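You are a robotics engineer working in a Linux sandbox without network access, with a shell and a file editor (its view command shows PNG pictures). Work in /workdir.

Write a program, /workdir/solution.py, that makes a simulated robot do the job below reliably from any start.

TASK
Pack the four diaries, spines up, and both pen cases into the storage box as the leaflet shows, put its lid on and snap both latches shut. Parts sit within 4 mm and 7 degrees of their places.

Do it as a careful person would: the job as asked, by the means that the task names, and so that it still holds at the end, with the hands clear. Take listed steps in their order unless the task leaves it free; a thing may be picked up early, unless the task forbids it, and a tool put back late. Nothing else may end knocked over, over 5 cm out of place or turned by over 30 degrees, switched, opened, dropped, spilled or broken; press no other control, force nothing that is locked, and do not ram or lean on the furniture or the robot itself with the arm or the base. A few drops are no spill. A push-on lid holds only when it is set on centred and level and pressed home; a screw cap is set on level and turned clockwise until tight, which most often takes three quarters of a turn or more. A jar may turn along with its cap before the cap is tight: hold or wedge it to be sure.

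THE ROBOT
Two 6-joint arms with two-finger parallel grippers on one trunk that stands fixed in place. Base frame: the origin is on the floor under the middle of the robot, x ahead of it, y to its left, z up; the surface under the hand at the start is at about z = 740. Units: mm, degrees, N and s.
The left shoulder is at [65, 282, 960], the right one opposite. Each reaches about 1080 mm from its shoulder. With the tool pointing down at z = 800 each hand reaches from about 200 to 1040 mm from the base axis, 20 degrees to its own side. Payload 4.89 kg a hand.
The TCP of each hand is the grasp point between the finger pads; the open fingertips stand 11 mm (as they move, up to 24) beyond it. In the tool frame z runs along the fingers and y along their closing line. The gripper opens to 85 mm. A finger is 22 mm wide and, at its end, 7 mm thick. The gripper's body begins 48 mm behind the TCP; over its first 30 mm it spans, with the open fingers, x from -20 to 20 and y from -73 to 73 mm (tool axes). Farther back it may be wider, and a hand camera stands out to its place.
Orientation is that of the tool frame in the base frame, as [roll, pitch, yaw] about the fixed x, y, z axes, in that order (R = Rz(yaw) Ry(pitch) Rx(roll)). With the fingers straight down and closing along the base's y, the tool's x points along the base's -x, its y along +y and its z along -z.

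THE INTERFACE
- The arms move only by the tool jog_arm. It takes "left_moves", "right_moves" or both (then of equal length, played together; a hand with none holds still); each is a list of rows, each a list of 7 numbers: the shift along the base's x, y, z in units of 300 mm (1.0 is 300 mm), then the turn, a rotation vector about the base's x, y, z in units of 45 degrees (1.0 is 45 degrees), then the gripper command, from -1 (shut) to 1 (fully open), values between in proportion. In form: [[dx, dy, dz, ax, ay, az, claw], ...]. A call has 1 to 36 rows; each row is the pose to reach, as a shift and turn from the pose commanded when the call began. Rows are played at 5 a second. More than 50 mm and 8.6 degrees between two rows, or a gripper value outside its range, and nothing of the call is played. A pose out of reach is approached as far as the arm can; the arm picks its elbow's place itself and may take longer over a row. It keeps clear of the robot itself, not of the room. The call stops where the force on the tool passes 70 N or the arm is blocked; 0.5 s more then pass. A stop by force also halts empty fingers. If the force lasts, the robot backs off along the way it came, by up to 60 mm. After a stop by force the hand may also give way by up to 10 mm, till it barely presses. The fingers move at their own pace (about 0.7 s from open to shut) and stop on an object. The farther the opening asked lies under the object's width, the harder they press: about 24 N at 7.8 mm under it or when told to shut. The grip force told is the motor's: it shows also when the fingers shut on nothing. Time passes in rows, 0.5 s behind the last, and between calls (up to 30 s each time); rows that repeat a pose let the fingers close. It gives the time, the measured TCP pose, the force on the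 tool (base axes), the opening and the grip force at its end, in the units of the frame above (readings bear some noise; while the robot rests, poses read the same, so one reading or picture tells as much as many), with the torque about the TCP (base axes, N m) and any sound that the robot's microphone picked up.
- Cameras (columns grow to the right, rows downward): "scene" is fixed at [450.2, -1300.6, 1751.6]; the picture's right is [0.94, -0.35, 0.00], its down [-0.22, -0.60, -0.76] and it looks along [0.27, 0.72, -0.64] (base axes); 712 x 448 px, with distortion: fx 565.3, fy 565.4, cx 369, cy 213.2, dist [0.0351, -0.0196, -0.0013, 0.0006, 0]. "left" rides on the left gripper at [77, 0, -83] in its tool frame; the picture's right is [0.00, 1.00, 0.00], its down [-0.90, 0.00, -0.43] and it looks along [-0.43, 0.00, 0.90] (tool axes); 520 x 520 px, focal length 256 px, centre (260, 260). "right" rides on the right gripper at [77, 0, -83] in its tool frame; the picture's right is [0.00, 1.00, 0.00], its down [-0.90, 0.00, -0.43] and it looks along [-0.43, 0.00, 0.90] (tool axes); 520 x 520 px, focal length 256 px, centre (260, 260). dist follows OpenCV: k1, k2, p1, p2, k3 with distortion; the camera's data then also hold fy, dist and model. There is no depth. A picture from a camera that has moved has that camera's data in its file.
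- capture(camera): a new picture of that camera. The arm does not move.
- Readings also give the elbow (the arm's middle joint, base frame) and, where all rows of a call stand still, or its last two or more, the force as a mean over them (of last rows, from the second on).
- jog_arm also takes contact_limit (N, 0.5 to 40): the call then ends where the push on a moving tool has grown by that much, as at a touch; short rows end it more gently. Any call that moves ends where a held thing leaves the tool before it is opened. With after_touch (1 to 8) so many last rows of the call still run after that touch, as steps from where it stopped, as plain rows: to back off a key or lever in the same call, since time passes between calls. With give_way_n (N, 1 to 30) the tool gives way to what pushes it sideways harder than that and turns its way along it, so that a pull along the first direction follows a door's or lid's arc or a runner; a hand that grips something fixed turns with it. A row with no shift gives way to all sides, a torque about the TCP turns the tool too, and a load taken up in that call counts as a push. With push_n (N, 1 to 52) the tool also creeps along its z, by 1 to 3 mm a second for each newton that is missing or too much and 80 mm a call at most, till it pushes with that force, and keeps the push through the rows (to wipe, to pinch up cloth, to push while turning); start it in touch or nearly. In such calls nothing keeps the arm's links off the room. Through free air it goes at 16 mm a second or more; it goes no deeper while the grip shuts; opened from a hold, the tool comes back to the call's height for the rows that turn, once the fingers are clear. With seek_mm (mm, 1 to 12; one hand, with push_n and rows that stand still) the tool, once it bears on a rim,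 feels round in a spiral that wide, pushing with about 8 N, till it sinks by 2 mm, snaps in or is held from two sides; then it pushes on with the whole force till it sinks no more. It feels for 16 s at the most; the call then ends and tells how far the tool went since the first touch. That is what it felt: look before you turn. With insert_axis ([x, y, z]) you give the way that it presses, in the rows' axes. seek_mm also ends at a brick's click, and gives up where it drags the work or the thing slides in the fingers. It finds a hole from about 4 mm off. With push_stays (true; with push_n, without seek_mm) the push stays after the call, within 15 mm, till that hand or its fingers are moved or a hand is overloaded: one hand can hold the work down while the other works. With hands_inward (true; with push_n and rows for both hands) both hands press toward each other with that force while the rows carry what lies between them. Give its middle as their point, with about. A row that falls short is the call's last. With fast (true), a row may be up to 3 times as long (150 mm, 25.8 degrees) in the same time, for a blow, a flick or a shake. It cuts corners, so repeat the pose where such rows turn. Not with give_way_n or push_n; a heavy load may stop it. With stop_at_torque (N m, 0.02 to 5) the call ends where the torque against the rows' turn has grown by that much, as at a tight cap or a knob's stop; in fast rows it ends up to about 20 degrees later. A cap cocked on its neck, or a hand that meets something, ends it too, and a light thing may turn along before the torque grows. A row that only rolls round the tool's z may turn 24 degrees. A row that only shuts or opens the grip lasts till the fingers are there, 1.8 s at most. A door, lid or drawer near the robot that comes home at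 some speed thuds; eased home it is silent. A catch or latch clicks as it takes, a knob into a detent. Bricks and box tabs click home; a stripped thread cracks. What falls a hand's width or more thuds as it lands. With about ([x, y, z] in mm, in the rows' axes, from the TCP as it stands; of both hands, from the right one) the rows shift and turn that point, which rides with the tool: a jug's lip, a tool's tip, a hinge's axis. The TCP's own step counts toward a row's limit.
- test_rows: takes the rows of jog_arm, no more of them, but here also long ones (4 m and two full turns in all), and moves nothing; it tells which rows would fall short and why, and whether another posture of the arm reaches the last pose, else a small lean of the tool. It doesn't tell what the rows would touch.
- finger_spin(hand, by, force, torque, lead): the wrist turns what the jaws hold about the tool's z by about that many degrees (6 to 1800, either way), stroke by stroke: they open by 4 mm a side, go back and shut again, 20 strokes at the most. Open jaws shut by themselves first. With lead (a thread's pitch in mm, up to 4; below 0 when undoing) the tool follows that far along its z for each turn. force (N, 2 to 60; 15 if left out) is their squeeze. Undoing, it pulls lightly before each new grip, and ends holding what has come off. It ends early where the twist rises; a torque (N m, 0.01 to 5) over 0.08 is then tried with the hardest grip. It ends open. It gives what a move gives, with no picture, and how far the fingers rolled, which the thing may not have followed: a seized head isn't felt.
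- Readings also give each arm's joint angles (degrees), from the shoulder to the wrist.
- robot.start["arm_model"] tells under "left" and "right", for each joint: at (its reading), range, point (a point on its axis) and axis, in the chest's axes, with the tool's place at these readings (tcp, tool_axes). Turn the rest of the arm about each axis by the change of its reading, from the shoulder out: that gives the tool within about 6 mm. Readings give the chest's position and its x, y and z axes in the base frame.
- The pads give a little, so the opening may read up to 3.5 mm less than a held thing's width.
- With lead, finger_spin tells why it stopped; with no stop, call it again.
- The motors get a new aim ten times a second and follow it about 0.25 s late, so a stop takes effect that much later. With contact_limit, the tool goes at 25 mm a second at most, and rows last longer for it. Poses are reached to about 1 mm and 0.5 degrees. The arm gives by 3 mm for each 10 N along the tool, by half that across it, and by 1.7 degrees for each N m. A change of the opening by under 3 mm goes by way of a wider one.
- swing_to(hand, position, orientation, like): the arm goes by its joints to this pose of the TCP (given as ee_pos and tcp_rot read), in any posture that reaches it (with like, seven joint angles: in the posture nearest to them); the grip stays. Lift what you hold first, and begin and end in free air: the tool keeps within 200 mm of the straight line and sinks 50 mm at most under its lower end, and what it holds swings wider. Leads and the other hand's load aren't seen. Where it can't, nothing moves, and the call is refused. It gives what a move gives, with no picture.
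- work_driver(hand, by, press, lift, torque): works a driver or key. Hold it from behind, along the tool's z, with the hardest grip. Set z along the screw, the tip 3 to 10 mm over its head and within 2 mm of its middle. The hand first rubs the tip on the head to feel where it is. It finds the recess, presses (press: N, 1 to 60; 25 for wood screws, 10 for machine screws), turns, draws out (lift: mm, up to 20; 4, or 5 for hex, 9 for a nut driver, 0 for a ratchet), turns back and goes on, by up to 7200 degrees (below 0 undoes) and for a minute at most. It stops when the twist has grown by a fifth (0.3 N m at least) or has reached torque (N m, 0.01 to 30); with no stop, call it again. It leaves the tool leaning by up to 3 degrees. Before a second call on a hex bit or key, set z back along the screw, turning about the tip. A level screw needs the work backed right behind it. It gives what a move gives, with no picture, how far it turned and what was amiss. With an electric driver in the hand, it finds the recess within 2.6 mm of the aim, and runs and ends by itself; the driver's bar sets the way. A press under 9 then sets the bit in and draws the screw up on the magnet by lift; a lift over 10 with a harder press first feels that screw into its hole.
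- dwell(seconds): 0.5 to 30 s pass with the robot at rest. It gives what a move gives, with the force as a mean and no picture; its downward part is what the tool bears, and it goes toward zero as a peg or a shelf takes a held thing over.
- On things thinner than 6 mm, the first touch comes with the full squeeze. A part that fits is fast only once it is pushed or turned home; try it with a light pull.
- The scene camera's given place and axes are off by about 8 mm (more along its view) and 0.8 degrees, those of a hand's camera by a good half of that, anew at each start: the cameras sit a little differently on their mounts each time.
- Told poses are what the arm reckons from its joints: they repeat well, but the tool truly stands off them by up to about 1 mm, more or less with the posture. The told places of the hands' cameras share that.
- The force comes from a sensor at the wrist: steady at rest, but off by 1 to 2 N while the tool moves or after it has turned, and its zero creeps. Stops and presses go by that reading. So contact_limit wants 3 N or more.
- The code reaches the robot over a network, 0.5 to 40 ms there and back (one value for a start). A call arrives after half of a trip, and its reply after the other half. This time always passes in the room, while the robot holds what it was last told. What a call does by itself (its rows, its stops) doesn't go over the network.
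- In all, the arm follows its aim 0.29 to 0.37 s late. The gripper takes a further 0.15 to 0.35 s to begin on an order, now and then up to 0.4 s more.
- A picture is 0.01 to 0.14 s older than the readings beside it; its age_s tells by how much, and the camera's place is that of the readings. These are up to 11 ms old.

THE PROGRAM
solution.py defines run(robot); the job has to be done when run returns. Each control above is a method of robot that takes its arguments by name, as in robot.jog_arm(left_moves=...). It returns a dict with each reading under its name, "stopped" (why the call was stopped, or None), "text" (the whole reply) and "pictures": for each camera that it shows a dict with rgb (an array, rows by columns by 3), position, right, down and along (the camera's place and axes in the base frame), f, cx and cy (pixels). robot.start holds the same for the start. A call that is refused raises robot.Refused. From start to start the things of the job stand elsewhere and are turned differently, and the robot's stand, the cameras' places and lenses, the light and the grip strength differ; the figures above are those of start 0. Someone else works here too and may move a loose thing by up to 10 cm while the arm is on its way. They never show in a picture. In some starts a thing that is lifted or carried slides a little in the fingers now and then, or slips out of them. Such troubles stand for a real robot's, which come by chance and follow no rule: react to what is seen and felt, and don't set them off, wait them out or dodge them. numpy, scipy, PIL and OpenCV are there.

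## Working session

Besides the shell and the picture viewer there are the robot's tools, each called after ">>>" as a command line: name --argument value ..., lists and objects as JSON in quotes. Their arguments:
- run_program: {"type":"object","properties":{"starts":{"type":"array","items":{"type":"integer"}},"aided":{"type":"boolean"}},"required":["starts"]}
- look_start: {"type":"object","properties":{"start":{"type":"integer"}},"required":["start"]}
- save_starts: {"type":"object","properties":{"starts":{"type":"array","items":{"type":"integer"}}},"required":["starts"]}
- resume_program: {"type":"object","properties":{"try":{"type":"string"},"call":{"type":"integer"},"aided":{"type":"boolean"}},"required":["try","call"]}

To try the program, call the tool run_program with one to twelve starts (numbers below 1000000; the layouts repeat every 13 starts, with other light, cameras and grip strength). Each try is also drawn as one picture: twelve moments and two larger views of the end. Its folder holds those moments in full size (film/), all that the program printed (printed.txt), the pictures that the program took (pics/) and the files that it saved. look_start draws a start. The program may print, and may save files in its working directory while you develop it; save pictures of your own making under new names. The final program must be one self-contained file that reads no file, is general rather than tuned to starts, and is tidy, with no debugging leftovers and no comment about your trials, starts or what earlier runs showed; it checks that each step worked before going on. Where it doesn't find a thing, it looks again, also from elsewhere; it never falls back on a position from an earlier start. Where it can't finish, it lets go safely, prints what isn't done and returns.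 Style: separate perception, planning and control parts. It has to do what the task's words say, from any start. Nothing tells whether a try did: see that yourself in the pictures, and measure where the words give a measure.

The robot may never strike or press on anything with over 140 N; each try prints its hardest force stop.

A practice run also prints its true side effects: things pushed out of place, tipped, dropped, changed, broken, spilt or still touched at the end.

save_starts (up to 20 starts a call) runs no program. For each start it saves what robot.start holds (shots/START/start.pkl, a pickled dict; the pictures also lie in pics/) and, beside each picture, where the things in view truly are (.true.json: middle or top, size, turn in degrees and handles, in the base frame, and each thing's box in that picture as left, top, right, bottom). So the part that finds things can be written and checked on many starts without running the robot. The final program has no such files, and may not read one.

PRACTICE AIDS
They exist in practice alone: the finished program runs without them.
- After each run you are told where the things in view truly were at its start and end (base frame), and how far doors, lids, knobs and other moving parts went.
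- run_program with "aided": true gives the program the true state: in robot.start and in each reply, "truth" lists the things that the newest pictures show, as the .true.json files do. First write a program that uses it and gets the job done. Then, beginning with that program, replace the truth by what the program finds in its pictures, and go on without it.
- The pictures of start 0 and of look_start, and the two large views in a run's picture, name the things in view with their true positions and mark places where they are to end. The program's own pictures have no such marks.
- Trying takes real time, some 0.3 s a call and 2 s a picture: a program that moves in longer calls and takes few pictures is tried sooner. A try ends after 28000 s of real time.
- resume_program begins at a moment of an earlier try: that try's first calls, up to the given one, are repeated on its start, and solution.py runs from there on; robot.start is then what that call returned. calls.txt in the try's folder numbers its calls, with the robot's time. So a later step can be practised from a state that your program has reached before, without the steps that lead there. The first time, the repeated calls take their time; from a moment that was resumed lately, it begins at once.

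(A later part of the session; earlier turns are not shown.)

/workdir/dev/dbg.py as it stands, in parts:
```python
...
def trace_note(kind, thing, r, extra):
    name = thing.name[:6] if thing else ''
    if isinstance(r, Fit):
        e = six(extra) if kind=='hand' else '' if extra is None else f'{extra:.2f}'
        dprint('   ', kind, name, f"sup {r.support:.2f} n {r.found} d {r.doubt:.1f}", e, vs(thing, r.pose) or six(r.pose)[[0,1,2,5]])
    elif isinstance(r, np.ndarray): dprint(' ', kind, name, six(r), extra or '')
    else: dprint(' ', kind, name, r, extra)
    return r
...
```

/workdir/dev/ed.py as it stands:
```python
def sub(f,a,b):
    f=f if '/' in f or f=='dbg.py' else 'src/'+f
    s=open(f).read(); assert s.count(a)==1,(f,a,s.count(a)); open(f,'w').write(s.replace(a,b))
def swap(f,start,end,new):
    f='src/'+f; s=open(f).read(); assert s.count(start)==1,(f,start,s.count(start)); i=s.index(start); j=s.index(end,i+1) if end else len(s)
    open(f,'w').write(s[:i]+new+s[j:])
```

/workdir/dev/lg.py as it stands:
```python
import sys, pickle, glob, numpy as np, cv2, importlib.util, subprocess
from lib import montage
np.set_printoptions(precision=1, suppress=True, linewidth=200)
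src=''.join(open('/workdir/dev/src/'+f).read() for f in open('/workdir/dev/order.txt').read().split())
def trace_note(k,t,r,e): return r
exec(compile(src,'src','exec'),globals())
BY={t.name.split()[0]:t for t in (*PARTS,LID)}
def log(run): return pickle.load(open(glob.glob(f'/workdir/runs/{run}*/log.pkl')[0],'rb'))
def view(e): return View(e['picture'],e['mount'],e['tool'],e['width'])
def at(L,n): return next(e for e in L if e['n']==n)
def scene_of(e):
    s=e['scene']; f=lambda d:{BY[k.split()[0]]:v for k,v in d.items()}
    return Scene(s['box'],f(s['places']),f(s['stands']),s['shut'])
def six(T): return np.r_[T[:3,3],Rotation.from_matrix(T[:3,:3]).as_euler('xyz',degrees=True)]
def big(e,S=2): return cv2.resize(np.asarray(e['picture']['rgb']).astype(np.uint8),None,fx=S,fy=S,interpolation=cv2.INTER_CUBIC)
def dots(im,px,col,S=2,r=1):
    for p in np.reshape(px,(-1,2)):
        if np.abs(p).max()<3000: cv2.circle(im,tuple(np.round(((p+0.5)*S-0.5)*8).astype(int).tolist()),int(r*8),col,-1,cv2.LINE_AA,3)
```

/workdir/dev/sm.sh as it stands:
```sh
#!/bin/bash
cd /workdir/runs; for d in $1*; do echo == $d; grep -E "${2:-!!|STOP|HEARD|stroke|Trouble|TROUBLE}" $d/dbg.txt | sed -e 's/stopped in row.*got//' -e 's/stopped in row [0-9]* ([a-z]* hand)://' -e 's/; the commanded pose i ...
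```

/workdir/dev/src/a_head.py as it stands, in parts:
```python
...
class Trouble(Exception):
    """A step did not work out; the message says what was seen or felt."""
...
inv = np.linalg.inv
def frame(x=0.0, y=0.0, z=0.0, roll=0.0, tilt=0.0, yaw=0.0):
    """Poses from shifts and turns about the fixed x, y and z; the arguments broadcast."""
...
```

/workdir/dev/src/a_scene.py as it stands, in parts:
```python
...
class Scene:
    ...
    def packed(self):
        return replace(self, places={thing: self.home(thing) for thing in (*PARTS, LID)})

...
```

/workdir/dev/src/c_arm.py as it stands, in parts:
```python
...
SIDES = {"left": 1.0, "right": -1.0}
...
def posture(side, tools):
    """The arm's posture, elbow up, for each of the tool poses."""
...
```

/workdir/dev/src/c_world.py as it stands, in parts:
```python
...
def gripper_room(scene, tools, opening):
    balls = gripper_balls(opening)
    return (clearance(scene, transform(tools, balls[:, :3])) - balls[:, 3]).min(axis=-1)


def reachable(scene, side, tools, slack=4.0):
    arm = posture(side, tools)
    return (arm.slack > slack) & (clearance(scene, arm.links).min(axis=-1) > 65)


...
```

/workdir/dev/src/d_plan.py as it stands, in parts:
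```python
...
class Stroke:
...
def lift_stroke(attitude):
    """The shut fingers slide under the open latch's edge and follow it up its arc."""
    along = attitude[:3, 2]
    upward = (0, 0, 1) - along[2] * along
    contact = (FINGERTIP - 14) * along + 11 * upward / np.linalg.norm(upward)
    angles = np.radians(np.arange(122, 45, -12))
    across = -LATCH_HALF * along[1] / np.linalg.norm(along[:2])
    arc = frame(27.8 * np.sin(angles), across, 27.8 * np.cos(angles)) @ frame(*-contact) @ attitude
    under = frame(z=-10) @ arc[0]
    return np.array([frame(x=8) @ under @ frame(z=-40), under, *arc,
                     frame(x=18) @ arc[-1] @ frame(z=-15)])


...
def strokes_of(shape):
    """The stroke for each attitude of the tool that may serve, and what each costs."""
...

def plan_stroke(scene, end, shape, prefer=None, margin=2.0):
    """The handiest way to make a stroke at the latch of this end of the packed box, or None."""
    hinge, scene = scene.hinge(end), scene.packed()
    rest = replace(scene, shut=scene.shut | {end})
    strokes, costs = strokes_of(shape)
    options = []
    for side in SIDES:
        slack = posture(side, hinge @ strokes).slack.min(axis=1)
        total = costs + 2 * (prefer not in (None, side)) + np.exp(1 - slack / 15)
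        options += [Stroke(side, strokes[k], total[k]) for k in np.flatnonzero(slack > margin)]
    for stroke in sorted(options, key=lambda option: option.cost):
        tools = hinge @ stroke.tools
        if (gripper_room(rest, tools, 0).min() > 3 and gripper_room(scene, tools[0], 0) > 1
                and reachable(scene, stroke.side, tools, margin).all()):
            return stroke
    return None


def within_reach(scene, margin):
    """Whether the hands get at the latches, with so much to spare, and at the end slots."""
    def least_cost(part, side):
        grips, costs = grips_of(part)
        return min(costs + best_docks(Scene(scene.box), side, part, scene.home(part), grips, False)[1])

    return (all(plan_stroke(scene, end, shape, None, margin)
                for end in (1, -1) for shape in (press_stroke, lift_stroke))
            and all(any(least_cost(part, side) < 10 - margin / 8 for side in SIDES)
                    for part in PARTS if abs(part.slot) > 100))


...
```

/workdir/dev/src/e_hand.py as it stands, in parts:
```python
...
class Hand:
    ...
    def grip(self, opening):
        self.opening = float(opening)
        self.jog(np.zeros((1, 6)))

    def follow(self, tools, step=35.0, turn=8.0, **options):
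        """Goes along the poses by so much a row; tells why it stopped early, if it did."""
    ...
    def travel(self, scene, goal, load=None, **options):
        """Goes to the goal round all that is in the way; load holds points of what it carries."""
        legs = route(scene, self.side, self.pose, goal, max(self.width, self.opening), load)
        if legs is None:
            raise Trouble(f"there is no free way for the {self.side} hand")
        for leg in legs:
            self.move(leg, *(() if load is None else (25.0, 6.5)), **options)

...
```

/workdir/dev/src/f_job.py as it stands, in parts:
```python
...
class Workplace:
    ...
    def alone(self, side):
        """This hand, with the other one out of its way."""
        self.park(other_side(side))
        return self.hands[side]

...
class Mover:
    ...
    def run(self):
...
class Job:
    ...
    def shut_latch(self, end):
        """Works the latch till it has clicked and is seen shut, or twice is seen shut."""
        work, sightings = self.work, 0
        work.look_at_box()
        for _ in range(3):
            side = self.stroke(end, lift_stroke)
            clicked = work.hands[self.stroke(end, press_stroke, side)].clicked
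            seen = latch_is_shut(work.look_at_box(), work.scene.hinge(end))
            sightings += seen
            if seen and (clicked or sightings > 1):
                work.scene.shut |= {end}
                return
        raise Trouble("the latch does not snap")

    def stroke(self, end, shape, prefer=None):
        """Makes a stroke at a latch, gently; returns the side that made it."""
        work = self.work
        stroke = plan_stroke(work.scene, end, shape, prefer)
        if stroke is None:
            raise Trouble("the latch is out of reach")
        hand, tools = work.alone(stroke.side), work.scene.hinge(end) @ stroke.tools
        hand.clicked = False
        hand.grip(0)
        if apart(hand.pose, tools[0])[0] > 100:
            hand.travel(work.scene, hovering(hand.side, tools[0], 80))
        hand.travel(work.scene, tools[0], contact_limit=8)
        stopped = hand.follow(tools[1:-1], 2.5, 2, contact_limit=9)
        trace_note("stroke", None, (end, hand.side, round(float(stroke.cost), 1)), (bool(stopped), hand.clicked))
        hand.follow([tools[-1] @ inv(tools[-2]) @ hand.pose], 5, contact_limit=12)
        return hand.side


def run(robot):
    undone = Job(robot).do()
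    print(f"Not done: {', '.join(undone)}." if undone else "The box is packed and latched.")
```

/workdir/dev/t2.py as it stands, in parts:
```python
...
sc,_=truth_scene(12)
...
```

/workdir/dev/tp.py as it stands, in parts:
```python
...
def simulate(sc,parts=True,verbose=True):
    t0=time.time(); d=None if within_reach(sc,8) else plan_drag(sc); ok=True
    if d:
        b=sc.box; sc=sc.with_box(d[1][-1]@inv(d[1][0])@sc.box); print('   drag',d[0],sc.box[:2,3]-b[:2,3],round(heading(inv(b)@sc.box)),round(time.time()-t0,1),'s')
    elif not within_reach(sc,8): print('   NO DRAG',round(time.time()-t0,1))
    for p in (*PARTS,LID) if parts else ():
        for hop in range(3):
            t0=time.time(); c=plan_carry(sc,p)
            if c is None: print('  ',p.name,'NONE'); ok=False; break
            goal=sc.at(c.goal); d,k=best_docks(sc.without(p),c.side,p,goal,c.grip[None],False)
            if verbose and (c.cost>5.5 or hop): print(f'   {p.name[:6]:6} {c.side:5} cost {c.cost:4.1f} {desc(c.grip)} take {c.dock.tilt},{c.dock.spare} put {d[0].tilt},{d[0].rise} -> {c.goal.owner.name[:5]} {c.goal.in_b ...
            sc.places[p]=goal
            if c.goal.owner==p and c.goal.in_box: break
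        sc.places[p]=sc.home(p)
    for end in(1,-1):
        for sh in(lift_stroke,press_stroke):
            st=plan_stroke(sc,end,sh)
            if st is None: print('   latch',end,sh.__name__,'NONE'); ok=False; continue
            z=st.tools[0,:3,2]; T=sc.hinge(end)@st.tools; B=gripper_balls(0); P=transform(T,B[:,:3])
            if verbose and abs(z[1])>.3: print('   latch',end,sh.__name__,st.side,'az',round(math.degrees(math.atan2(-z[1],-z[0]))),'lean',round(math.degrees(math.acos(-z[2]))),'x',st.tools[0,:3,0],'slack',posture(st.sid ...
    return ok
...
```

>>> run_program --starts '[0,8,12,9,10,11,1,3,4]' --aided true

```text
start 0: the program ran to its end; ended at 732 s after 303 calls; force stops 0; side effects: none; picture: runs/021_start0/film.png
truly, at the start (base frame, mm): ribbed storage box middle [856.0, -67.0, 822.0], turned -8.0 degrees; blue diary middle [781.0, 215.0, 812.0], turned -168.0 degrees; pink diary middle [927.0, 245.0, 812.0], turned -168.0 degrees; purple diary middle [729.0, 205.0, 812.0], turned -168.0 degrees; white diary middle [875.0, 235.0, 812.0], turned -168.0 degrees; green pen case middle [828.0, 225.0, 810.0], turned -168.0 degrees; yellow pen case middle [682.0, 195.0, 810.0], turned -168.0 degrees; handled box lid middle [903.0, -564.0, 760.0], turned -108.0 degrees; left ribbed box latch middle [672.0, -41.0, 876.0], turned to 120.0 degrees (shut 0.0, open 120.0); book rack middle [807.0, 221.0, 762.0], turned 12.0 degrees
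truly, at the end (base frame, mm): ribbed storage box middle [842.0, -69.0, 822.0], turned -29.0 degrees; blue diary middle [744.0, -16.0, 806.0], turned 151.0 degrees; pink diary middle [787.0, -40.0, 806.0], turned 151.0 degrees; purple diary middle [829.0, -64.0, 806.0], turned 152.0 degrees; white diary middle [871.0, -86.0, 806.0], turned 151.0 degrees; green pen case middle [910.0, -107.0, 804.0], turned 151.0 degrees; yellow pen case middle [943.0, -125.0, 804.0], turned 151.0 degrees; handled box lid middle [842.0, -69.0, 912.0], turned -29.0 degrees; left ribbed box latch middle [694.0, 12.0, 902.0], turned to -0.0 degrees (shut 0.0, open 120.0)
truly, parts that move: left ribbed box latch turns from 0 (shut) to 120 (open) degrees: 120 at the start, -0 to 120 on the way, -0 at the end; right ribbed box latch turns from 0 (shut) to 120 (open) degrees: 120 at the start, -0 to 120 on the way, -0 at the end
The box is packed and latched.

start 8: the program ran to its end; ended at 1034 s after 359 calls; force stops 0; side effects: none; picture: runs/021_start8/film.png
truly, at the start (base frame, mm): ribbed storage box middle [834.0, -187.0, 822.0], turned 168.0 degrees; blue diary middle [782.0, 246.0, 812.0], turned 157.0 degrees; pink diary middle [920.0, 189.0, 812.0], turned 157.0 degrees; purple diary middle [733.0, 267.0, 812.0], turned 157.0 degrees; white diary middle [871.0, 209.0, 812.0], turned 157.0 degrees; green pen case middle [827.0, 228.0, 810.0], turned 157.0 degrees; yellow pen case middle [689.0, 285.0, 810.0], turned 157.0 degrees; handled box lid middle [936.0, -560.0, 760.0], turned -3.0 degrees; right ribbed box latch middle [653.0, -148.0, 876.0], turned to 120.0 degrees (shut 0.0, open 120.0)
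truly, at the end (base frame, mm): ribbed storage box middle [840.0, -190.0, 822.0], turned 154.0 degrees; blue diary middle [940.0, -239.0, 806.0], turned -26.0 degrees; pink diary middle [896.0, -217.0, 806.0], turned -26.0 degrees; purple diary middle [853.0, -197.0, 806.0], turned -27.0 degrees; white diary middle [810.0, -176.0, 806.0], turned -26.0 degrees; green pen case middle [770.0, -156.0, 804.0], turned -26.0 degrees; yellow pen case middle [736.0, -139.0, 804.0], turned 154.0 degrees; handled box lid middle [840.0, -190.0, 912.0], turned 154.0 degrees; right ribbed box latch middle [689.0, -116.0, 902.0], turned to -0.0 degrees (shut 0.0, open 120.0)
truly, parts that move: right ribbed box latch turns from 0 (shut) to 120 (open) degrees: 120 at the start, -0 to 120 on the way, -0 at the end; left ribbed box latch turns from 0 (shut) to 120 (open) degrees: 120 at the start, 30.9 to 120 on the way, 30.9 at the end
While shutting the second latch: the right hand did not arrive: stopped in row 12 (right hand): the force on the tool changed by as much as was asked; the commanded pose now lies on the row's line, as far along as the tool got.
While shutting the second latch: the right hand did not arrive: stopped in row 12 (right hand): the force on the tool changed by as much as was asked; the commanded pose now lies on the row's line, as far along as the tool got.
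While shutting the second latch: the right hand did not arrive: stopped in row 12 (right hand): the force on the tool changed by as much as was asked; the commanded pose now lies on the row's line, as far along as the tool got.
While shutting the second latch: the right hand did not arrive: stopped in row 12 (right hand): the force on the tool changed by as much as was asked; the commanded pose now lies on the row's line, as far along as the tool got.
Not done: shutting the second latch.

start 12: the program ran to its end; ended at 871 s after 354 calls; force stops 0; side effects: none; picture: runs/021_start12/film.png
truly, at the start (base frame, mm): ribbed storage box middle [852.0, -243.0, 822.0], turned -168.0 degrees; blue diary middle [757.0, 112.0, 812.0], turned -176.0 degrees; pink diary middle [906.0, 123.0, 812.0], turned -176.0 degrees; purple diary middle [704.0, 108.0, 812.0], turned -176.0 degrees; white diary middle [853.0, 119.0, 812.0], turned -176.0 degrees; green pen case middle [805.0, 115.0, 810.0], turned -176.0 degrees; yellow pen case middle [656.0, 104.0, 810.0], turned -176.0 degrees; handled box lid middle [802.0, -606.0, 760.0], turned 177.0 degrees; right ribbed box latch middle [671.0, -280.0, 876.0], turned to 120.0 degrees (shut 0.0, open 120.0); book rack middle [783.0, 114.0, 762.0], turned 4.0 degrees
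truly, at the end (base frame, mm): ribbed storage box middle [814.0, -239.0, 822.0], turned -142.0 degrees; blue diary middle [902.0, -171.0, 806.0], turned 38.0 degrees; pink diary middle [862.0, -202.0, 806.0], turned 38.0 degrees; purple diary middle [825.0, -232.0, 806.0], turned 38.0 degrees; white diary middle [788.0, -259.0, 806.0], turned 38.0 degrees; green pen case middle [755.0, -288.0, 804.0], turned 38.0 degrees; yellow pen case middle [723.0, -311.0, 804.0], turned 38.0 degrees; handled box lid middle [814.0, -238.0, 912.0], turned 38.0 degrees; right ribbed box latch middle [682.0, -343.0, 902.0], turned to -0.0 degrees (shut 0.0, open 120.0)
truly, parts that move: right ribbed box latch turns from 0 (shut) to 120 (open) degrees: 120 at the start, -0 to 120 on the way, -0 at the end; left ribbed box latch turns from 0 (shut) to 120 (open) degrees: 120 at the start, -0 to 120 on the way, -0 at the end
While shutting the second latch: the left hand did not arrive: stopped in row 17 (left hand): the force on the tool changed by as much as was asked; the commanded pose now lies on the row's line, as far along as the tool got.
While shutting the second latch: the left hand did not arrive: stopped in row 17 (left hand): the force on the tool changed by as much as was asked; the commanded pose now lies on the row's line, as far along as the tool got.
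While shutting the second latch: the left hand did not arrive: stopped in row 17 (left hand): the force on the tool changed by as much as was asked; the commanded pose now lies on the row's line, as far along as the tool got.
The box is packed and latched.

start 9: the program ran to its end; ended at 757 s after 323 calls; force stops 0; side effects: none; picture: runs/021_start9/film.png
truly, at the start (base frame, mm): ribbed storage box middle [838.0, -192.0, 822.0], turned -68.0 degrees; blue diary middle [785.0, 89.0, 812.0], turned -164.0 degrees; pink diary middle [928.0, 129.0, 812.0], turned -164.0 degrees; purple diary middle [734.0, 75.0, 812.0], turned -164.0 degrees; white diary middle [877.0, 115.0, 812.0], turned -164.0 degrees; green pen case middle [831.0, 102.0, 810.0], turned -164.0 degrees; yellow pen case middle [688.0, 62.0, 810.0], turned -164.0 degrees; handled box lid middle [833.0, -629.0, 760.0], turned -120.0 degrees; left ribbed box latch middle [768.0, -21.0, 877.0], turned to 118.5 degrees (shut 0.0, open 120.0); book rack middle [810.0, 96.0, 762.0], turned 16.0 degrees
truly, at the end (base frame, mm): ribbed storage box middle [840.0, -197.0, 822.0], turned -68.0 degrees; blue diary middle [797.0, -95.0, 806.0], turned 112.0 degrees; pink diary middle [816.0, -140.0, 806.0], turned 112.0 degrees; purple diary middle [834.0, -184.0, 806.0], turned 112.0 degrees; white diary middle [853.0, -229.0, 806.0], turned 112.0 degrees; green pen case middle [869.0, -270.0, 804.0], turned -69.0 degrees; yellow pen case middle [883.0, -305.0, 804.0], turned 112.0 degrees; handled box lid middle [840.0, -198.0, 912.0], turned -68.0 degrees
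truly, parts that move: left ribbed box latch turns from 0 (shut) to 120 (open) degrees: 118.5 at the start, -0 to 118.5 on the way, -0 at the end; right ribbed box latch turns from 0 (shut) to 120 (open) degrees: 120 at the start, -0 to 120 on the way, -0 at the end
While packing the yellow pen case: the fingers met something on their way down to the yellow pen case.
The box is packed and latched.

start 10: the program ran to its end; ended at 625 s after 266 calls; force stops 0; side effects: none; picture: runs/021_start10/film.png
truly, at the start (base frame, mm): ribbed storage box middle [796.0, -246.0, 822.0], turned 93.0 degrees; blue diary middle [788.0, 94.0, 812.0], turned 161.0 degrees; pink diary middle [929.0, 44.0, 812.0], turned 161.0 degrees; purple diary middle [738.0, 111.0, 812.0], turned 161.0 degrees; white diary middle [879.0, 62.0, 812.0], turned 161.0 degrees; green pen case middle [834.0, 78.0, 810.0], turned 161.0 degrees; yellow pen case middle [693.0, 127.0, 810.0], turned 161.0 degrees; handled box lid middle [866.0, -625.0, 760.0], turned 6.0 degrees; left ribbed box latch middle [807.0, -431.0, 876.0], turned to 120.0 degrees (shut 0.0, open 120.0); right ribbed box latch middle [785.0, -61.0, 876.0], turned to 120.0 degrees (shut 0.0, open 120.0)
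truly, at the end (base frame, mm): ribbed storage box middle [796.0, -244.0, 822.0], turned 94.0 degrees; blue diary middle [802.0, -355.0, 806.0], turned -86.0 degrees; pink diary middle [800.0, -305.0, 806.0], turned -86.0 degrees; purple diary middle [796.0, -257.0, 806.0], turned -86.0 degrees; white diary middle [793.0, -209.0, 806.0], turned -86.0 degrees; green pen case middle [791.0, -166.0, 804.0], turned 94.0 degrees; yellow pen case middle [787.0, -128.0, 804.0], turned -86.0 degrees; handled box lid middle [796.0, -244.0, 912.0], turned -86.0 degrees; left ribbed box latch middle [807.0, -412.0, 902.0], turned to -0.0 degrees (shut 0.0, open 120.0)
truly, parts that move: left ribbed box latch turns from 0 (shut) to 120 (open) degrees: 120 at the start, -0 to 120 on the way, -0 at the end; right ribbed box latch turns from 0 (shut) to 120 (open) degrees: 120 at the start, -0 to 120 on the way, -0 at the end
The box is packed and latched.

start 11: the program ran to its end; ended at 571 s after 243 calls; force stops 0; side effects: none; picture: runs/021_start11/film.png
truly, at the start (base frame, mm): ribbed storage box middle [836.0, -167.0, 822.0], turned -81.0 degrees; blue diary middle [770.0, 191.0, 812.0], turned 166.0 degrees; pink diary middle [914.0, 154.0, 812.0], turned 166.0 degrees; purple diary middle [719.0, 204.0, 812.0], turned 166.0 degrees; white diary middle [863.0, 167.0, 812.0], turned 166.0 degrees; green pen case middle [817.0, 179.0, 810.0], turned 166.0 degrees; yellow pen case middle [672.0, 216.0, 810.0], turned 166.0 degrees; handled box lid middle [951.0, -592.0, 760.0], turned -178.0 degrees; book rack middle [796.0, 184.0, 762.0], turned -14.0 degrees; left ribbed box latch middle [807.0, 16.0, 876.0], turned to 120.0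 degrees (shut 0.0, open 120.0); right ribbed box latch middle [865.0, -349.0, 876.0], turned to 120.0 degrees (shut 0.0, open 120.0)
truly, at the end (base frame, mm): ribbed storage box middle [836.0, -168.0, 822.0], turned -81.0 degrees; blue diary middle [818.0, -58.0, 806.0], turned 99.0 degrees; pink diary middle [825.0, -105.0, 806.0], turned 99.0 degrees; purple diary middle [834.0, -153.0, 806.0], turned 99.0 degrees; white diary middle [840.0, -201.0, 806.0], turned 100.0 degrees; green pen case middle [848.0, -243.0, 804.0], turned -81.0 degrees; yellow pen case middle [853.0, -282.0, 804.0], turned 99.0 degrees; handled box lid middle [835.0, -167.0, 912.0], turned -81.0 degrees
truly, parts that move: left ribbed box latch turns from 0 (shut) to 120 (open) degrees: 120 at the start, -0 to 120 on the way, -0 at the end; right ribbed box latch turns from 0 (shut) to 120 (open) degrees: 120 at the start, -0 to 120 on the way, -0 at the end
The box is packed and latched.

start 1: the program ran to its end; ended at 650 s after 269 calls; force stops 0; side effects: none; picture: runs/021_start1/film.png
truly, at the start (base frame, mm): ribbed storage box middle [835.0, -160.0, 822.0], turned 85.0 degrees; blue diary middle [827.0, 165.0, 812.0], turned -179.0 degrees; pink diary middle [976.0, 169.0, 812.0], turned -179.0 degrees; purple diary middle [774.0, 164.0, 812.0], turned -179.0 degrees; white diary middle [923.0, 168.0, 812.0], turned -179.0 degrees; green pen case middle [875.0, 166.0, 810.0], turned -179.0 degrees; yellow pen case middle [726.0, 162.0, 810.0], turned -179.0 degrees; handled box lid middle [832.0, -590.0, 760.0], turned -68.0 degrees; left ribbed box latch middle [817.0, -344.0, 876.0], turned to 120.0 degrees (shut 0.0, open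 120.0); right ribbed box latch middle [852.0, 25.0, 876.0], turned to 120.0 degrees (shut 0.0, open 120.0)
truly, at the end (base frame, mm): ribbed storage box middle [835.0, -157.0, 822.0], turned 84.0 degrees; blue diary middle [823.0, -268.0, 806.0], turned -96.0 degrees; pink diary middle [829.0, -220.0, 806.0], turned -96.0 degrees; purple diary middle [834.0, -172.0, 806.0], turned -96.0 degrees; white diary middle [836.0, -124.0, 806.0], turned -95.0 degrees; green pen case middle [843.0, -82.0, 804.0], turned -95.0 degrees; yellow pen case middle [845.0, -42.0, 804.0], turned -96.0 degrees; handled box lid middle [835.0, -157.0, 912.0], turned 84.0 degrees; left ribbed box latch middle [819.0, -325.0, 902.0], turned to -0.0 degrees (shut 0.0, open 120.0)
truly, parts that move: left ribbed box latch turns from 0 (shut) to 120 (open) degrees: 120 at the start, -0 to 120 on the way, -0 at the end; right ribbed box latch turns from 0 (shut) to 120 (open) degrees: 120 at the start, -0 to 120 on the way, -0 at the end
The box is packed and latched.

start 3: the program ran to its end; ended at 643 s after 269 calls; force stops 0; side effects: none; picture: runs/021_start3/film.png
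truly, at the start (base frame, mm): ribbed storage box middle [811.0, -331.0, 822.0], turned 88.0 degrees; blue diary middle [783.0, 1.0, 812.0], turned -174.0 degrees; pink diary middle [931.0, 16.0, 812.0], turned -174.0 degrees; purple diary middle [730.0, -4.0, 812.0], turned -174.0 degrees; white diary middle [878.0, 11.0, 812.0], turned -174.0 degrees; green pen case middle [831.0, 6.0, 810.0], turned -174.0 degrees; yellow pen case middle [682.0, -9.0, 810.0], turned -174.0 degrees; handled box lid middle [797.0, -698.0, 760.0], turned 93.0 degrees; left ribbed box latch middle [805.0, -516.0, 876.0], turned to 120.0 degrees (shut 0.0, open 120.0); right ribbed box latch middle [817.0, -146.0, 876.0], turned to 120.0 degrees (shut 0.0, open 120.0); book rack middle [809.0, 4.0, 762.0], turned 6.0 degrees
truly, at the end (base frame, mm): ribbed storage box middle [812.0, -333.0, 822.0], turned 88.0 degrees; blue diary middle [808.0, -444.0, 806.0], turned -92.0 degrees; pink diary middle [810.0, -396.0, 806.0], turned -92.0 degrees; purple diary middle [811.0, -345.0, 806.0], turned -92.0 degrees; white diary middle [811.0, -299.0, 806.0], turned -92.0 degrees; green pen case middle [814.0, -256.0, 804.0], turned -91.0 degrees; yellow pen case middle [814.0, -217.0, 804.0], turned -92.0 degrees; handled box lid middle [812.0, -332.0, 912.0], turned -92.0 degrees
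truly, parts that move: left ribbed box latch turns from 0 (shut) to 120 (open) degrees: 120 at the start, -0 to 120 on the way, -0 at the end; right ribbed box latch turns from 0 (shut) to 120 (open) degrees: 120 at the start, -0 to 120 on the way, -0 at the end
The box is packed and latched.

start 4: the program ran to its end; ended at 705 s after 290 calls; force stops 0; side effects: none; picture: runs/021_start4/film.png
truly, at the start (base frame, mm): ribbed storage box middle [791.0, -246.0, 822.0], turned -95.0 degrees; blue diary middle [802.0, 78.0, 812.0], turned -174.0 degrees; pink diary middle [950.0, 93.0, 812.0], turned -174.0 degrees; purple diary middle [749.0, 73.0, 812.0], turned -174.0 degrees; white diary middle [897.0, 88.0, 812.0], turned -174.0 degrees; green pen case middle [850.0, 83.0, 810.0], turned -174.0 degrees; yellow pen case middle [701.0, 68.0, 810.0], turned -174.0 degrees; handled box lid middle [845.0, -709.0, 760.0], turned -46.0 degrees; right ribbed box latch middle [773.0, -430.0, 876.0], turned to 120.0 degrees (shut 0.0, open 120.0); left ribbed box latch middle [809.0, -62.0, 876.0], turned to 120.0 degrees (shut 0.0, open 120.0); book rack middle [828.0, 81.0, 762.0], turned 6.0 degrees
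truly, at the end (base frame, mm): ribbed storage box middle [791.0, -244.0, 822.0], turned -96.0 degrees; blue diary middle [801.0, -133.0, 806.0], turned 84.0 degrees; pink diary middle [796.0, -183.0, 806.0], turned 84.0 degrees; purple diary middle [792.0, -230.0, 806.0], turned 85.0 degrees; white diary middle [787.0, -278.0, 806.0], turned 85.0 degrees; green pen case middle [784.0, -321.0, 804.0], turned -95.0 degrees; yellow pen case middle [778.0, -359.0, 804.0], turned 84.0 degrees; handled box lid middle [791.0, -244.0, 912.0], turned -96.0 degrees; right ribbed box latch middle [774.0, -412.0, 901.0], turned to -0.0 degrees (shut 0.0, open 120.0)
truly, parts that move: right ribbed box latch turns from 0 (shut) to 120 (open) degrees: 120 at the start, -0 to 120 on the way, -0 at the end; left ribbed box latch turns from 0 (shut) to 120 (open) degrees: 120 at the start, -0 to 120 on the way, -0 at the end
The box is packed and latched.
```

```bash
cd /workdir/dev; for s in 8 12; do ./sm.sh 021_start$s 'stroke|TROUBLE|latch|STOP|HEARD' 80 | sed 's/the force on the tool changed by as much as was asked//' | tail -n 19 | cut -c1-140; done; python - <<'EOF'
from lg import *
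for r in ('021_start8','021_start12'):
  L=log(r)
  print([(e['n'],[v.get('now') for k,v in sorted(e['truth'].items()) if 'latch' in k][0]) for e in L[-14:]])
EOF
```

```text
[195 512s] STOP left None [744.9, -140.2, 873.6] [-1.3, 0.8, 0] 18.0
[215 562s] STOP left None [771, -150.2, 861.4] [-0.8, 0.1, 0.1] 18.0
[248 634s] STOP right None [838.1, -188.9, 934.5] [0.3, -0.1, -0.1] 20.9
[266 677s] stroke (1, 'right', 0.0) (False, False)
[271 689s] HEARD right None click [662.2, -102.4, 904.8] [0.3, 0.5, 0] 0.0
[271 689s] stroke (1, 'right', 0.0) (False, True)
[277 701s] latch 0.132 None
[287 726s] stroke (-1, 'right', 4.4) (False, False)
[294 779s] STOP right None [693.2, -319.2, 1120] [-1.2, 6.8, 0.5] 0.0
[294 779s] TROUBLE the right hand did not arrive: None
[308 810s] stroke (-1, 'right', 4.4) (False, False)
[315 862s] STOP right None [671.9, -318.6, 1119.9] [-1.8, 7.3, 0.8] 0.0
[315 862s] TROUBLE the right hand did not arrive: None
[329 893s] stroke (-1, 'right', 4.4) (False, False)
[336 946s] STOP right None [685.5, -319, 1120.1] [-1.8, 6.3, 1.4] 0.0
[336 946s] TROUBLE the right hand did not arrive: None
[350 977s] stroke (-1, 'right', 4.4) (False, False)
[357 1030s] STOP right None [672.6, -318.8, 1120.1] [-2.2, 7.4, 0.5] 0.0
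[357 1030s] TROUBLE the right hand did not arrive: None
[204 514s] STOP right None [750.6, -286, 862.1] [-1, 0.1, -0.1] 18.0
[235 578s] STOP right None [813.6, -239.5, 935.9] [-1.1, -0.2, -1.3] 20.5
[254 623s] stroke (1, 'right', 0.0) (False, False)
[259 634s] HEARD right None click [658.1, -360.1, 904.9] [-0.3, -0.9, -0.5] 0.0
[259 634s] stroke (1, 'right', 0.0) (False, True)
[265 646s] latch 0.116 None
[277 677s] stroke (-1, 'left', 2.8) (False, False)
[280 685s] STOP left None [986, -74.1, 891.1] [-3.2, -3.4, 6.4] 0.0
[280 685s] TROUBLE the left hand did not arrive: None
[298 730s] stroke (-1, 'left', 2.8) (False, False)
[301 737s] STOP left None [984.4, -75.5, 892] [-3.8, -3.6, 5.4] 0.0
[301 737s] TROUBLE the left hand did not arrive: None
[319 782s] stroke (-1, 'left', 2.8) (False, False)
[322 789s] STOP left None [985.3, -74.4, 890.5] [-4.1, -2.9, 6.7] 0.0
[322 789s] TROUBLE the left hand did not arrive: None
[340 834s] stroke (-1, 'left', 2.7) (False, False)
[345 848s] HEARD left None click [948.8, -102.9, 908.4] [0.6, 2.8, -0.5] 0.0
[345 848s] stroke (-1, 'left', 4.8) (False, True)
[352 865s] latch 0.14 None
[(240, 120.0), (242, 120.0), (245, 120.0), (251, 120.0), (254, 120.0), (260, 120.0), (277, 120.0), (280, 120.0), (298, 32.7), (301, 32.7), (319, 31.0), (322, 31.0), (340, 31.0), (343, 31.0)]
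[(229, 120.0), (232, 120.0), (238, 120.0), (241, 120.0), (247, 120.0), (265, 120.0), (268, 120.0), (286, 33.1), (289, 33.1), (307, 30.9), (310, 30.9), (328, 30.9), (331, 30.9), (352, -0.0)]
```

```bash
cd /workdir/dev; python - <<'EOF'
from ed import *
swap('d_plan.py','def plan_stroke','def within_reach','''def plan_stroke(scene, end, shape, after=None, margin=2.0):
    """The handiest way to make a stroke at the latch of this end of the packed box, or None.

    After another stroke, the same hand in much the same attitude is preferred.
    """
    hinge, scene = scene.hinge(end), scene.packed()
    rest = replace(scene, shut=scene.shut | {end})
    strokes, costs = strokes_of(shape)
    options = []
    for side in SIDES:
        arm = posture(side, hinge @ strokes)
        slack = arm.slack.min(axis=1)
        total = costs + np.exp(1 - slack / 15)
        if after:
            turn = np.abs(arm.spin[:, 0] - posture(side, hinge @ after.tools[-1]).spin)
            total += np.minimum(turn / 90, 2) if side == after.side else 2
        options += [Stroke(side, strokes[k], total[k]) for k in np.flatnonzero(slack > margin)]
    for stroke in sorted(options, key=lambda option: option.cost):
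        tools = hinge @ stroke.tools
        if (min(gripper_room(rest, tools, 0).min(), gripper_room(scene, tools[[0, -1]], 0).min()) > 3
                and reachable(scene, stroke.side, tools, margin).all()):
            return stroke
    return None


''')
sub('d_plan.py','''                     frame(x=18) @ arc[-1] @ frame(z=-15)])''','''                     frame(x=22) @ arc[-1] @ frame(z=-20)])''')
sub('f_job.py','''            side = self.stroke(end, lift_stroke)
            clicked = work.hands[self.stroke(end, press_stroke, side)].clicked
''','''            press = self.stroke(end, press_stroke, self.stroke(end, lift_stroke))
            clicked = work.hands[press.side].clicked
''')
swap('f_job.py','    def stroke(self','def run(robot','''    def stroke(self, end, shape, after=None):
        """Makes a stroke at a latch, gently, and returns it."""
        work = self.work
        stroke = plan_stroke(work.scene, end, shape, after)
        if stroke is None:
            raise Trouble("the latch is out of reach")
        hand, tools = work.alone(stroke.side), work.scene.hinge(end) @ stroke.tools
        hand.clicked = False
        hand.grip(0)
        hand.travel(work.scene, tools[0])
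        stopped = hand.follow(tools[1:-1], 2.5, 2, contact_limit=9)
        trace_note("stroke", None, (end, hand.side, round(float(stroke.cost), 1)), (bool(stopped), hand.clicked))
        hand.follow([tools[-1] @ inv(tools[-2]) @ hand.pose], 5, contact_limit=12)
        return stroke


''')
sub('./tp.py','''            st=plan_stroke(sc,end,sh)''','''            st=plan_stroke(sc,end,sh,None if sh is lift_stroke else st)''')
sub('./tp.py',"""'far',""","""'ends',gripper_room(sc.packed(),T[[0,-1]],0),'spin',posture(st.side,T[0]).spin.round(),'far',""")
EOF
python tp.py 0 8 12 9| grep -E "==|drag|latch"; python t2.py | tail -2
```

```text
== layout 0 [856. -67.] -8
   drag left [-20.   0.] -21 1.0 s
   latch 1 lift_stroke right az -75 lean 55 x [-1.  -0.3  0. ] slack 36.0 room 8.6 ends [24.2 10.9] spin 7.0 far 937.0
   latch 1 press_stroke right az -82 lean 55 x [-1.  -0.1  0. ] slack 21.0 room 6.1 ends [15.   8.9] spin 25.0 far 968.0
== layout 8 [ 834. -187.] 168
   drag left [0. 0.] -14 0.7 s
   latch -1 lift_stroke right az -83 lean 63 x [-1.  -0.1  0. ] slack 47.0 room 7.2 ends [24.3 10.1] spin -0.0 far 942.0
   latch -1 press_stroke right az -90 lean 55 x [-1.  0.  0.] slack 28.0 room 8.6 ends [15.7  9.5] spin 22.0 far 972.0
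== layout 12 [ 852. -243.] -168
   drag right [-42.  -0.] 27 3.5 s
   latch -1 lift_stroke left az 60 lean 55 x [ 0.3  0.5 -0.8] slack 17.0 room 4.3 ends [17.9 11. ] spin -61.0 far 902.0
   latch -1 press_stroke left az 82 lean 47 x [ 0.1  0.7 -0.7] slack 11.0 room 4.4 ends [5.2 8.4] spin -34.0 far 914.0
== layout 9 [ 838. -192.] -68
   latch 1 lift_stroke right az -30 lean 55 x [ 0.5 -0.3 -0.8] slack 79.0 room 13.5 ends [17.7 15.2] spin -117.0 far 857.0
   latch 1 press_stroke right az -30 lean 55 x [ 0.5 -0.3 -0.8] slack 61.0 room 5.4 ends [10.1  8.9] spin -113.0 far 869.0
lift_stroke [(-90.0, 40.0, 2), (-82.5, 63.0, 2), (-82.5, 40.0, 2), (-75.0, 63.0, 2), (-75.0, 55.0, 2), (-75.0, 47.0, 2), (-75.0, 40.0, 2)]
press_stroke [(-90.0, 55.0, 1), (-90.0, 55.0, 2), (-90.0, 47.0, 0), (-90.0, 47.0, 1), (-90.0, 47.0, 2), (-90.0, 40.0, 0), (-90.0, 40.0, 1), (-90.0, 40.0, 2), (-90.0, 25.0, 0), (-90.0, 25.0, 1), (-90.0, 25.0, 2), (-82.5, 55.0, 1), (-82.5, 55.0, 2), (-82.5, 47.0, 0), (-82.5, 47.0, 1), (-82.5, 47.0, 2), (-82.5, 40.0, 0), (-82.5, 40.0, 1), (-82.5, 40.0, 2), (-82.5, 25.0, 0), (-82.5, 25.0, 1), (-82.5, 25.0, 2), (-75.0, 55.0, 1), (-75.0, 55.0, 2), (-75.0, 47.0, 0), (-75.0, 47.0, 1), (-75.0, 47.0, 2), (-75.0, 40.0, 0), (-75.0, 40.0, 1), (-75.0, 40.0, 2), (-75.0, 25.0, 0), (-75.0, 25.0, 1), (-75.0, 25.0, 2)]
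```

```bash
cd /workdir/dev; ./sm.sh 021 '!!' 12 | cut -c1-150; grep -B12 -A6 TROUBLE /workdir/runs/021_start9/dbg.txt | cut -c1-200
```

```text
== 021_start0
[48 115s] !!MOVED ribbed storage box [860, -68, 822] -8.0 -> [840, -68, 822] -29.0 tilt 0 since 47
== 021_start1
== 021_start10
== 021_start11
== 021_start12
[53 128s] !!MOVED ribbed storage box [857, -242, 822] -168.0 -> [814, -239, 822] -142.0 tilt 0 since 52
== 021_start3
== 021_start4
== 021_start8
== 021_start9
[188 442s]     hand yellow sup 0.98 n 56 d 0.5 [ 0.5 -0.5 -1.3 -0.3 -0.  -0.3] true-est [-1.3  0.3  1.1] yaw 0.1 tilt 5/5.0
[188 442s]     box  sup 0.99 n 77 d 0.2  true-est [-1.3 -0.8 -0.5] yaw 0.1 tilt 0/0.0
[190 448s]     hand yellow sup 0.98 n 56 d 0.5 [ 0.5 -0.7 -1.2 -0.4 -0.  -0.3] true-est [-1.2 -0.3  0.8] yaw 0.6 tilt 5/5.0
[190 448s]     box  sup 0.94 n 30 d 0.4  true-est [-1.7 -0.5 -0.5] yaw 0.3 tilt 0/0.0
[193 456s] STOP right stopped in row 11 (right hand): the force on the tool changed by as much as was asked; the commanded pose now lies on the row's line, as far along as the tool got None [879.3, -2
[193 456s]   seat yellow [-0.3  1.   0.4  0.3  0.   0.3] (True, -5, 0)
[196 461s]     box  sup 0.61 n 47 d 0.3  true-est [-12.1  -0.1  -0.5] yaw 0.2 tilt 0/0.0
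[196 461s]     thing yellow sup 0.99 n 79 d 0.2 0.58 true-est [-0.9 -0.   0. ] yaw 0.3 tilt 0/0.0
[196 461s]   home yellow [-10.9   0.2  -0.1]
[196 461s] PLAN yellow pen case right cost 6.9 lean 0 tip [  0.   0. 104.] cam [ -0. -77. 211.] -6,11 -> yellow pen case True 0 (17.2s)
[199 477s]     thing yellow sup 0.99 n 79 d 0.2 0.58 true-est [-1.1 -0.3  0. ] yaw 0.3 tilt 0/0.0
[201 482s] STOP right stopped in row 19 (right hand): the force on the tool changed by as much as was asked; the commanded pose now lies on the row's line, as far along as the tool got None [884.0, -3
[202 486s]   TROUBLE  the fingers met something on their way down to the yellow pen case None
[206 492s]     box  sup 0.98 n 169 d 0.2  true-est [-0.4  0.1 -0.5] yaw 0.3 tilt 0/0.0
[209 495s]     thing blue d sup 1.00 n 80 d 0.4 0.46 true-est [-0.7 -0.1 -0. ] yaw 0.3 tilt 0/0.0
[209 495s]     thing pink d sup 1.00 n 80 d 0.3 0.53 true-est [-0.2  0.2 -0. ] yaw 0.1 tilt 0/0.0
[209 495s]     thing purple sup 1.00 n 80 d 0.3 0.38 true-est [-0.8  0.7 -0. ] yaw 0.4 tilt 0/0.0
[209 495s]     thing white  sup 0.96 n 77 d 0.3 0.89 true-est [-0.1  0.6  0. ] yaw 0.8 tilt 0/0.0
[209 495s]     thing yellow sup 1.00 n 80 d 0.3 0.68 true-est [-0.   1.9  0. ] yaw 0.5 tilt 0/0.0
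```

```bash
cd /workdir/dev; cat > st.py <<'EOF'
import sys,re,glob,numpy as np
np.set_printoptions(precision=2,suppress=True,linewidth=200)
rows={}
for pat in sys.argv[1:]:
  for f in sorted(glob.glob(f'/workdir/runs/{pat}*/dbg.txt')):
    for l in open(f):
        m=re.match(r'\[(\d+) .*?\]\s+(box|thing|hand) (.*?) ?sup ([\d.]+) n (\d+) d ([\d.]+).*true-est \[(.*?)\] yaw (\S+)',l)
        if m: rows.setdefault(m[2],[]).append((f.split('/')[3],int(m[1]),m[3],float(m[4]),int(m[5]),float(m[6]),np.array(m[7].split(),float),float(m[8])))
for k,R in rows.items():
    thr={'box':(0.5,20,1.5),'thing':(0.72,26,1.5),'hand':(0.6,25,6)}[k]
    A=[r for r in R if r[3]>=thr[0] and r[4]>=thr[1] and r[5]<=thr[2]]
    E=np.array([np.r_[np.abs(r[6]),abs(r[7])] for r in A])
    print(k,len(R),'accepted',len(A),'err50',np.median(E,0),'95',np.percentile(E,95,0),'sup pct',np.percentile([r[3] for r in A],[0,1,5,25]))
    for r in A:
        if (k=='box' and (r[3]<0.8 or np.hypot(*r[6][:2])>2.6)) or (k=='thing' and np.hypot(*r[6][:2])>3) or (k=='hand' and np.linalg.norm(r[6])>4): print('  ',*r)
EOF
python st.py 020 021 | cut -c1-120 | head -90
```

```text
thing 664 accepted 551 err50 [0.4 0.4 0.  0.3] 95 [1.35 1.4  0.3  0.7 ] sup pct [0.74 0.83 0.9  0.99]
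   020_start12 36 blue d 1.0 63 0.4 [-1.2 -6.5  0. ] -0.1
   020_start2 35 blue d 0.91 70 0.5 [-0.9 -6.4  0. ] -0.2
   020_start2 35 white  0.86 69 0.8 [-0.6 -3.6  0. ] -0.5
   020_start6 36 white  0.8 64 1.1 [ 0.4 -6.2  0. ] -0.9
   020_start6 202 green  0.92 47 1.0 [3.1 0.3 0. ] -2.4
   020_start7 36 white  0.84 64 0.8 [-1.4 -3.7  0. ] 0.2
   021_start1 35 purple 0.84 49 0.7 [ -0.5 -13.4   6. ] -1.2
   021_start10 36 white  0.85 68 0.6 [ 1.9 -5.1  0. ] -0.1
   021_start4 211 white  0.85 68 0.3 [-0.2  3.2  0. ] 0.2
   021_start9 36 blue d 0.93 74 0.4 [-3.2  0.3  0. ] 0.6
   021_start9 36 pink d 1.0 66 0.6 [-3.7  2.3  0. ] 0.8
   021_start9 36 purple 1.0 64 0.4 [-2.6 -8.3  0. ] 0.5
   021_start9 36 white  0.84 67 0.5 [-3.5  0.8  0. ] 0.9
   021_start9 36 yellow 1.0 68 0.6 [-2.2  2.2  0. ] 0.9
   021_start9 36 green  0.85 68 0.6 [-3.8  1.2  0. ] 0.9
box 379 accepted 373 err50 [0.4 0.5 0.5 0.3] 95 [1.3 1.3 0.5 0.6] sup pct [0.61 0.65 0.79 0.89]
   020_start0 209  0.69 25 0.2 [-0.5  0.2 -0.5] -0.4
   020_start12 104  0.72 119 0.2 [ 0.4  0.2 -0.5] -0.3
   020_start12 106  0.72 70 0.2 [ 0.7 -0.1 -0.5] -0.3
   020_start12 112  0.77 97 0.2 [ 0.6 -0.4 -0.5] -0.3
   020_start12 166  0.69 109 0.2 [ 0.1  0.3 -0.5] -0.3
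   020_start12 168  0.68 60 0.2 [ 0.8  0.2 -0.5] -0.2
   020_start12 174  0.79 86 0.2 [ 0.3  0.1 -0.5] -0.2
   020_start2 122  0.61 44 0.2 [-0.2  0.4 -0.5] -0.6
   020_start6 130  0.79 67 0.1 [ 0.  -1.3 -0.5] -0.4
   020_start8 71  0.62 138 0.4 [ 0.5  2.3 -0.5] -1.7
   020_start8 251  0.75 40 0.1 [ 0.6 -0.4 -0.5] 0.0
   021_start0 213  0.76 34 0.2 [-0.6  1.2 -0.5] -0.2
   021_start1 95  0.78 103 0.2 [-0.9  0.6 -0.5] 0.4
   021_start1 103  0.65 67 0.2 [-0.7  1.1 -0.5] 0.4
   021_start1 214  1.0 56 0.5 [-2.7  1.7 -0.5] 0.5
   021_start1 223  1.0 33 0.6 [-2.6  1.  -0.5] 0.4
   021_start11 116  0.73 47 0.2 [-0.1  1.6 -0.5] -0.4
   021_start12 123  0.76 80 0.2 [-1.   0.  -0.5] 0.2
   021_start12 201  0.77 34 0.1 [ 0.2 -1.4 -0.5] 0.1
   021_start9 110  0.75 77 0.2 [-1.1  1.3 -0.5] -0.1
   021_start9 196  0.61 47 0.3 [-12.1  -0.1  -0.5] 0.2
   021_start9 231  0.65 28 0.2 [-0.4  0.7 -0.5] 0.3
hand 250 accepted 250 err50 [0.4 0.5 0.9 0.3] 95 [1.15 1.85 3.3  0.6 ] sup pct [0.6  0.61 0.69 0.96]
   020_start2 120 white  0.97 36 3.1 [-0.2  5.7 -6.5] 0.0
   020_start6 241 green  0.94 51 1.9 [-0.3 -2.1  4.6] 0.5
   020_start6 243 green  0.92 49 1.9 [-0.5 -3.   3.7] 0.6
   020_start8 249 green  0.98 52 2.2 [0.3 1.9 3.7] 0.5
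   020_start8 251 green  0.98 52 2.2 [-0.1  2.2  3.5] 0.6
   021_start0 190 green  0.96 44 2.8 [ 0.5 -0.3  4. ] 0.2
   021_start0 192 green  0.94 44 2.7 [-0.1 -1.   4. ] 0.2
   021_start0 211 green  0.98 44 2.6 [ 0.5 -1.1  4.1] -0.5
   021_start1 137 white  0.79 50 0.5 [ 0.  -4.4 10.6] 0.3
   021_start3 179 green  0.96 46 2.6 [ 0.9 -0.8  5.2] 0.4
```

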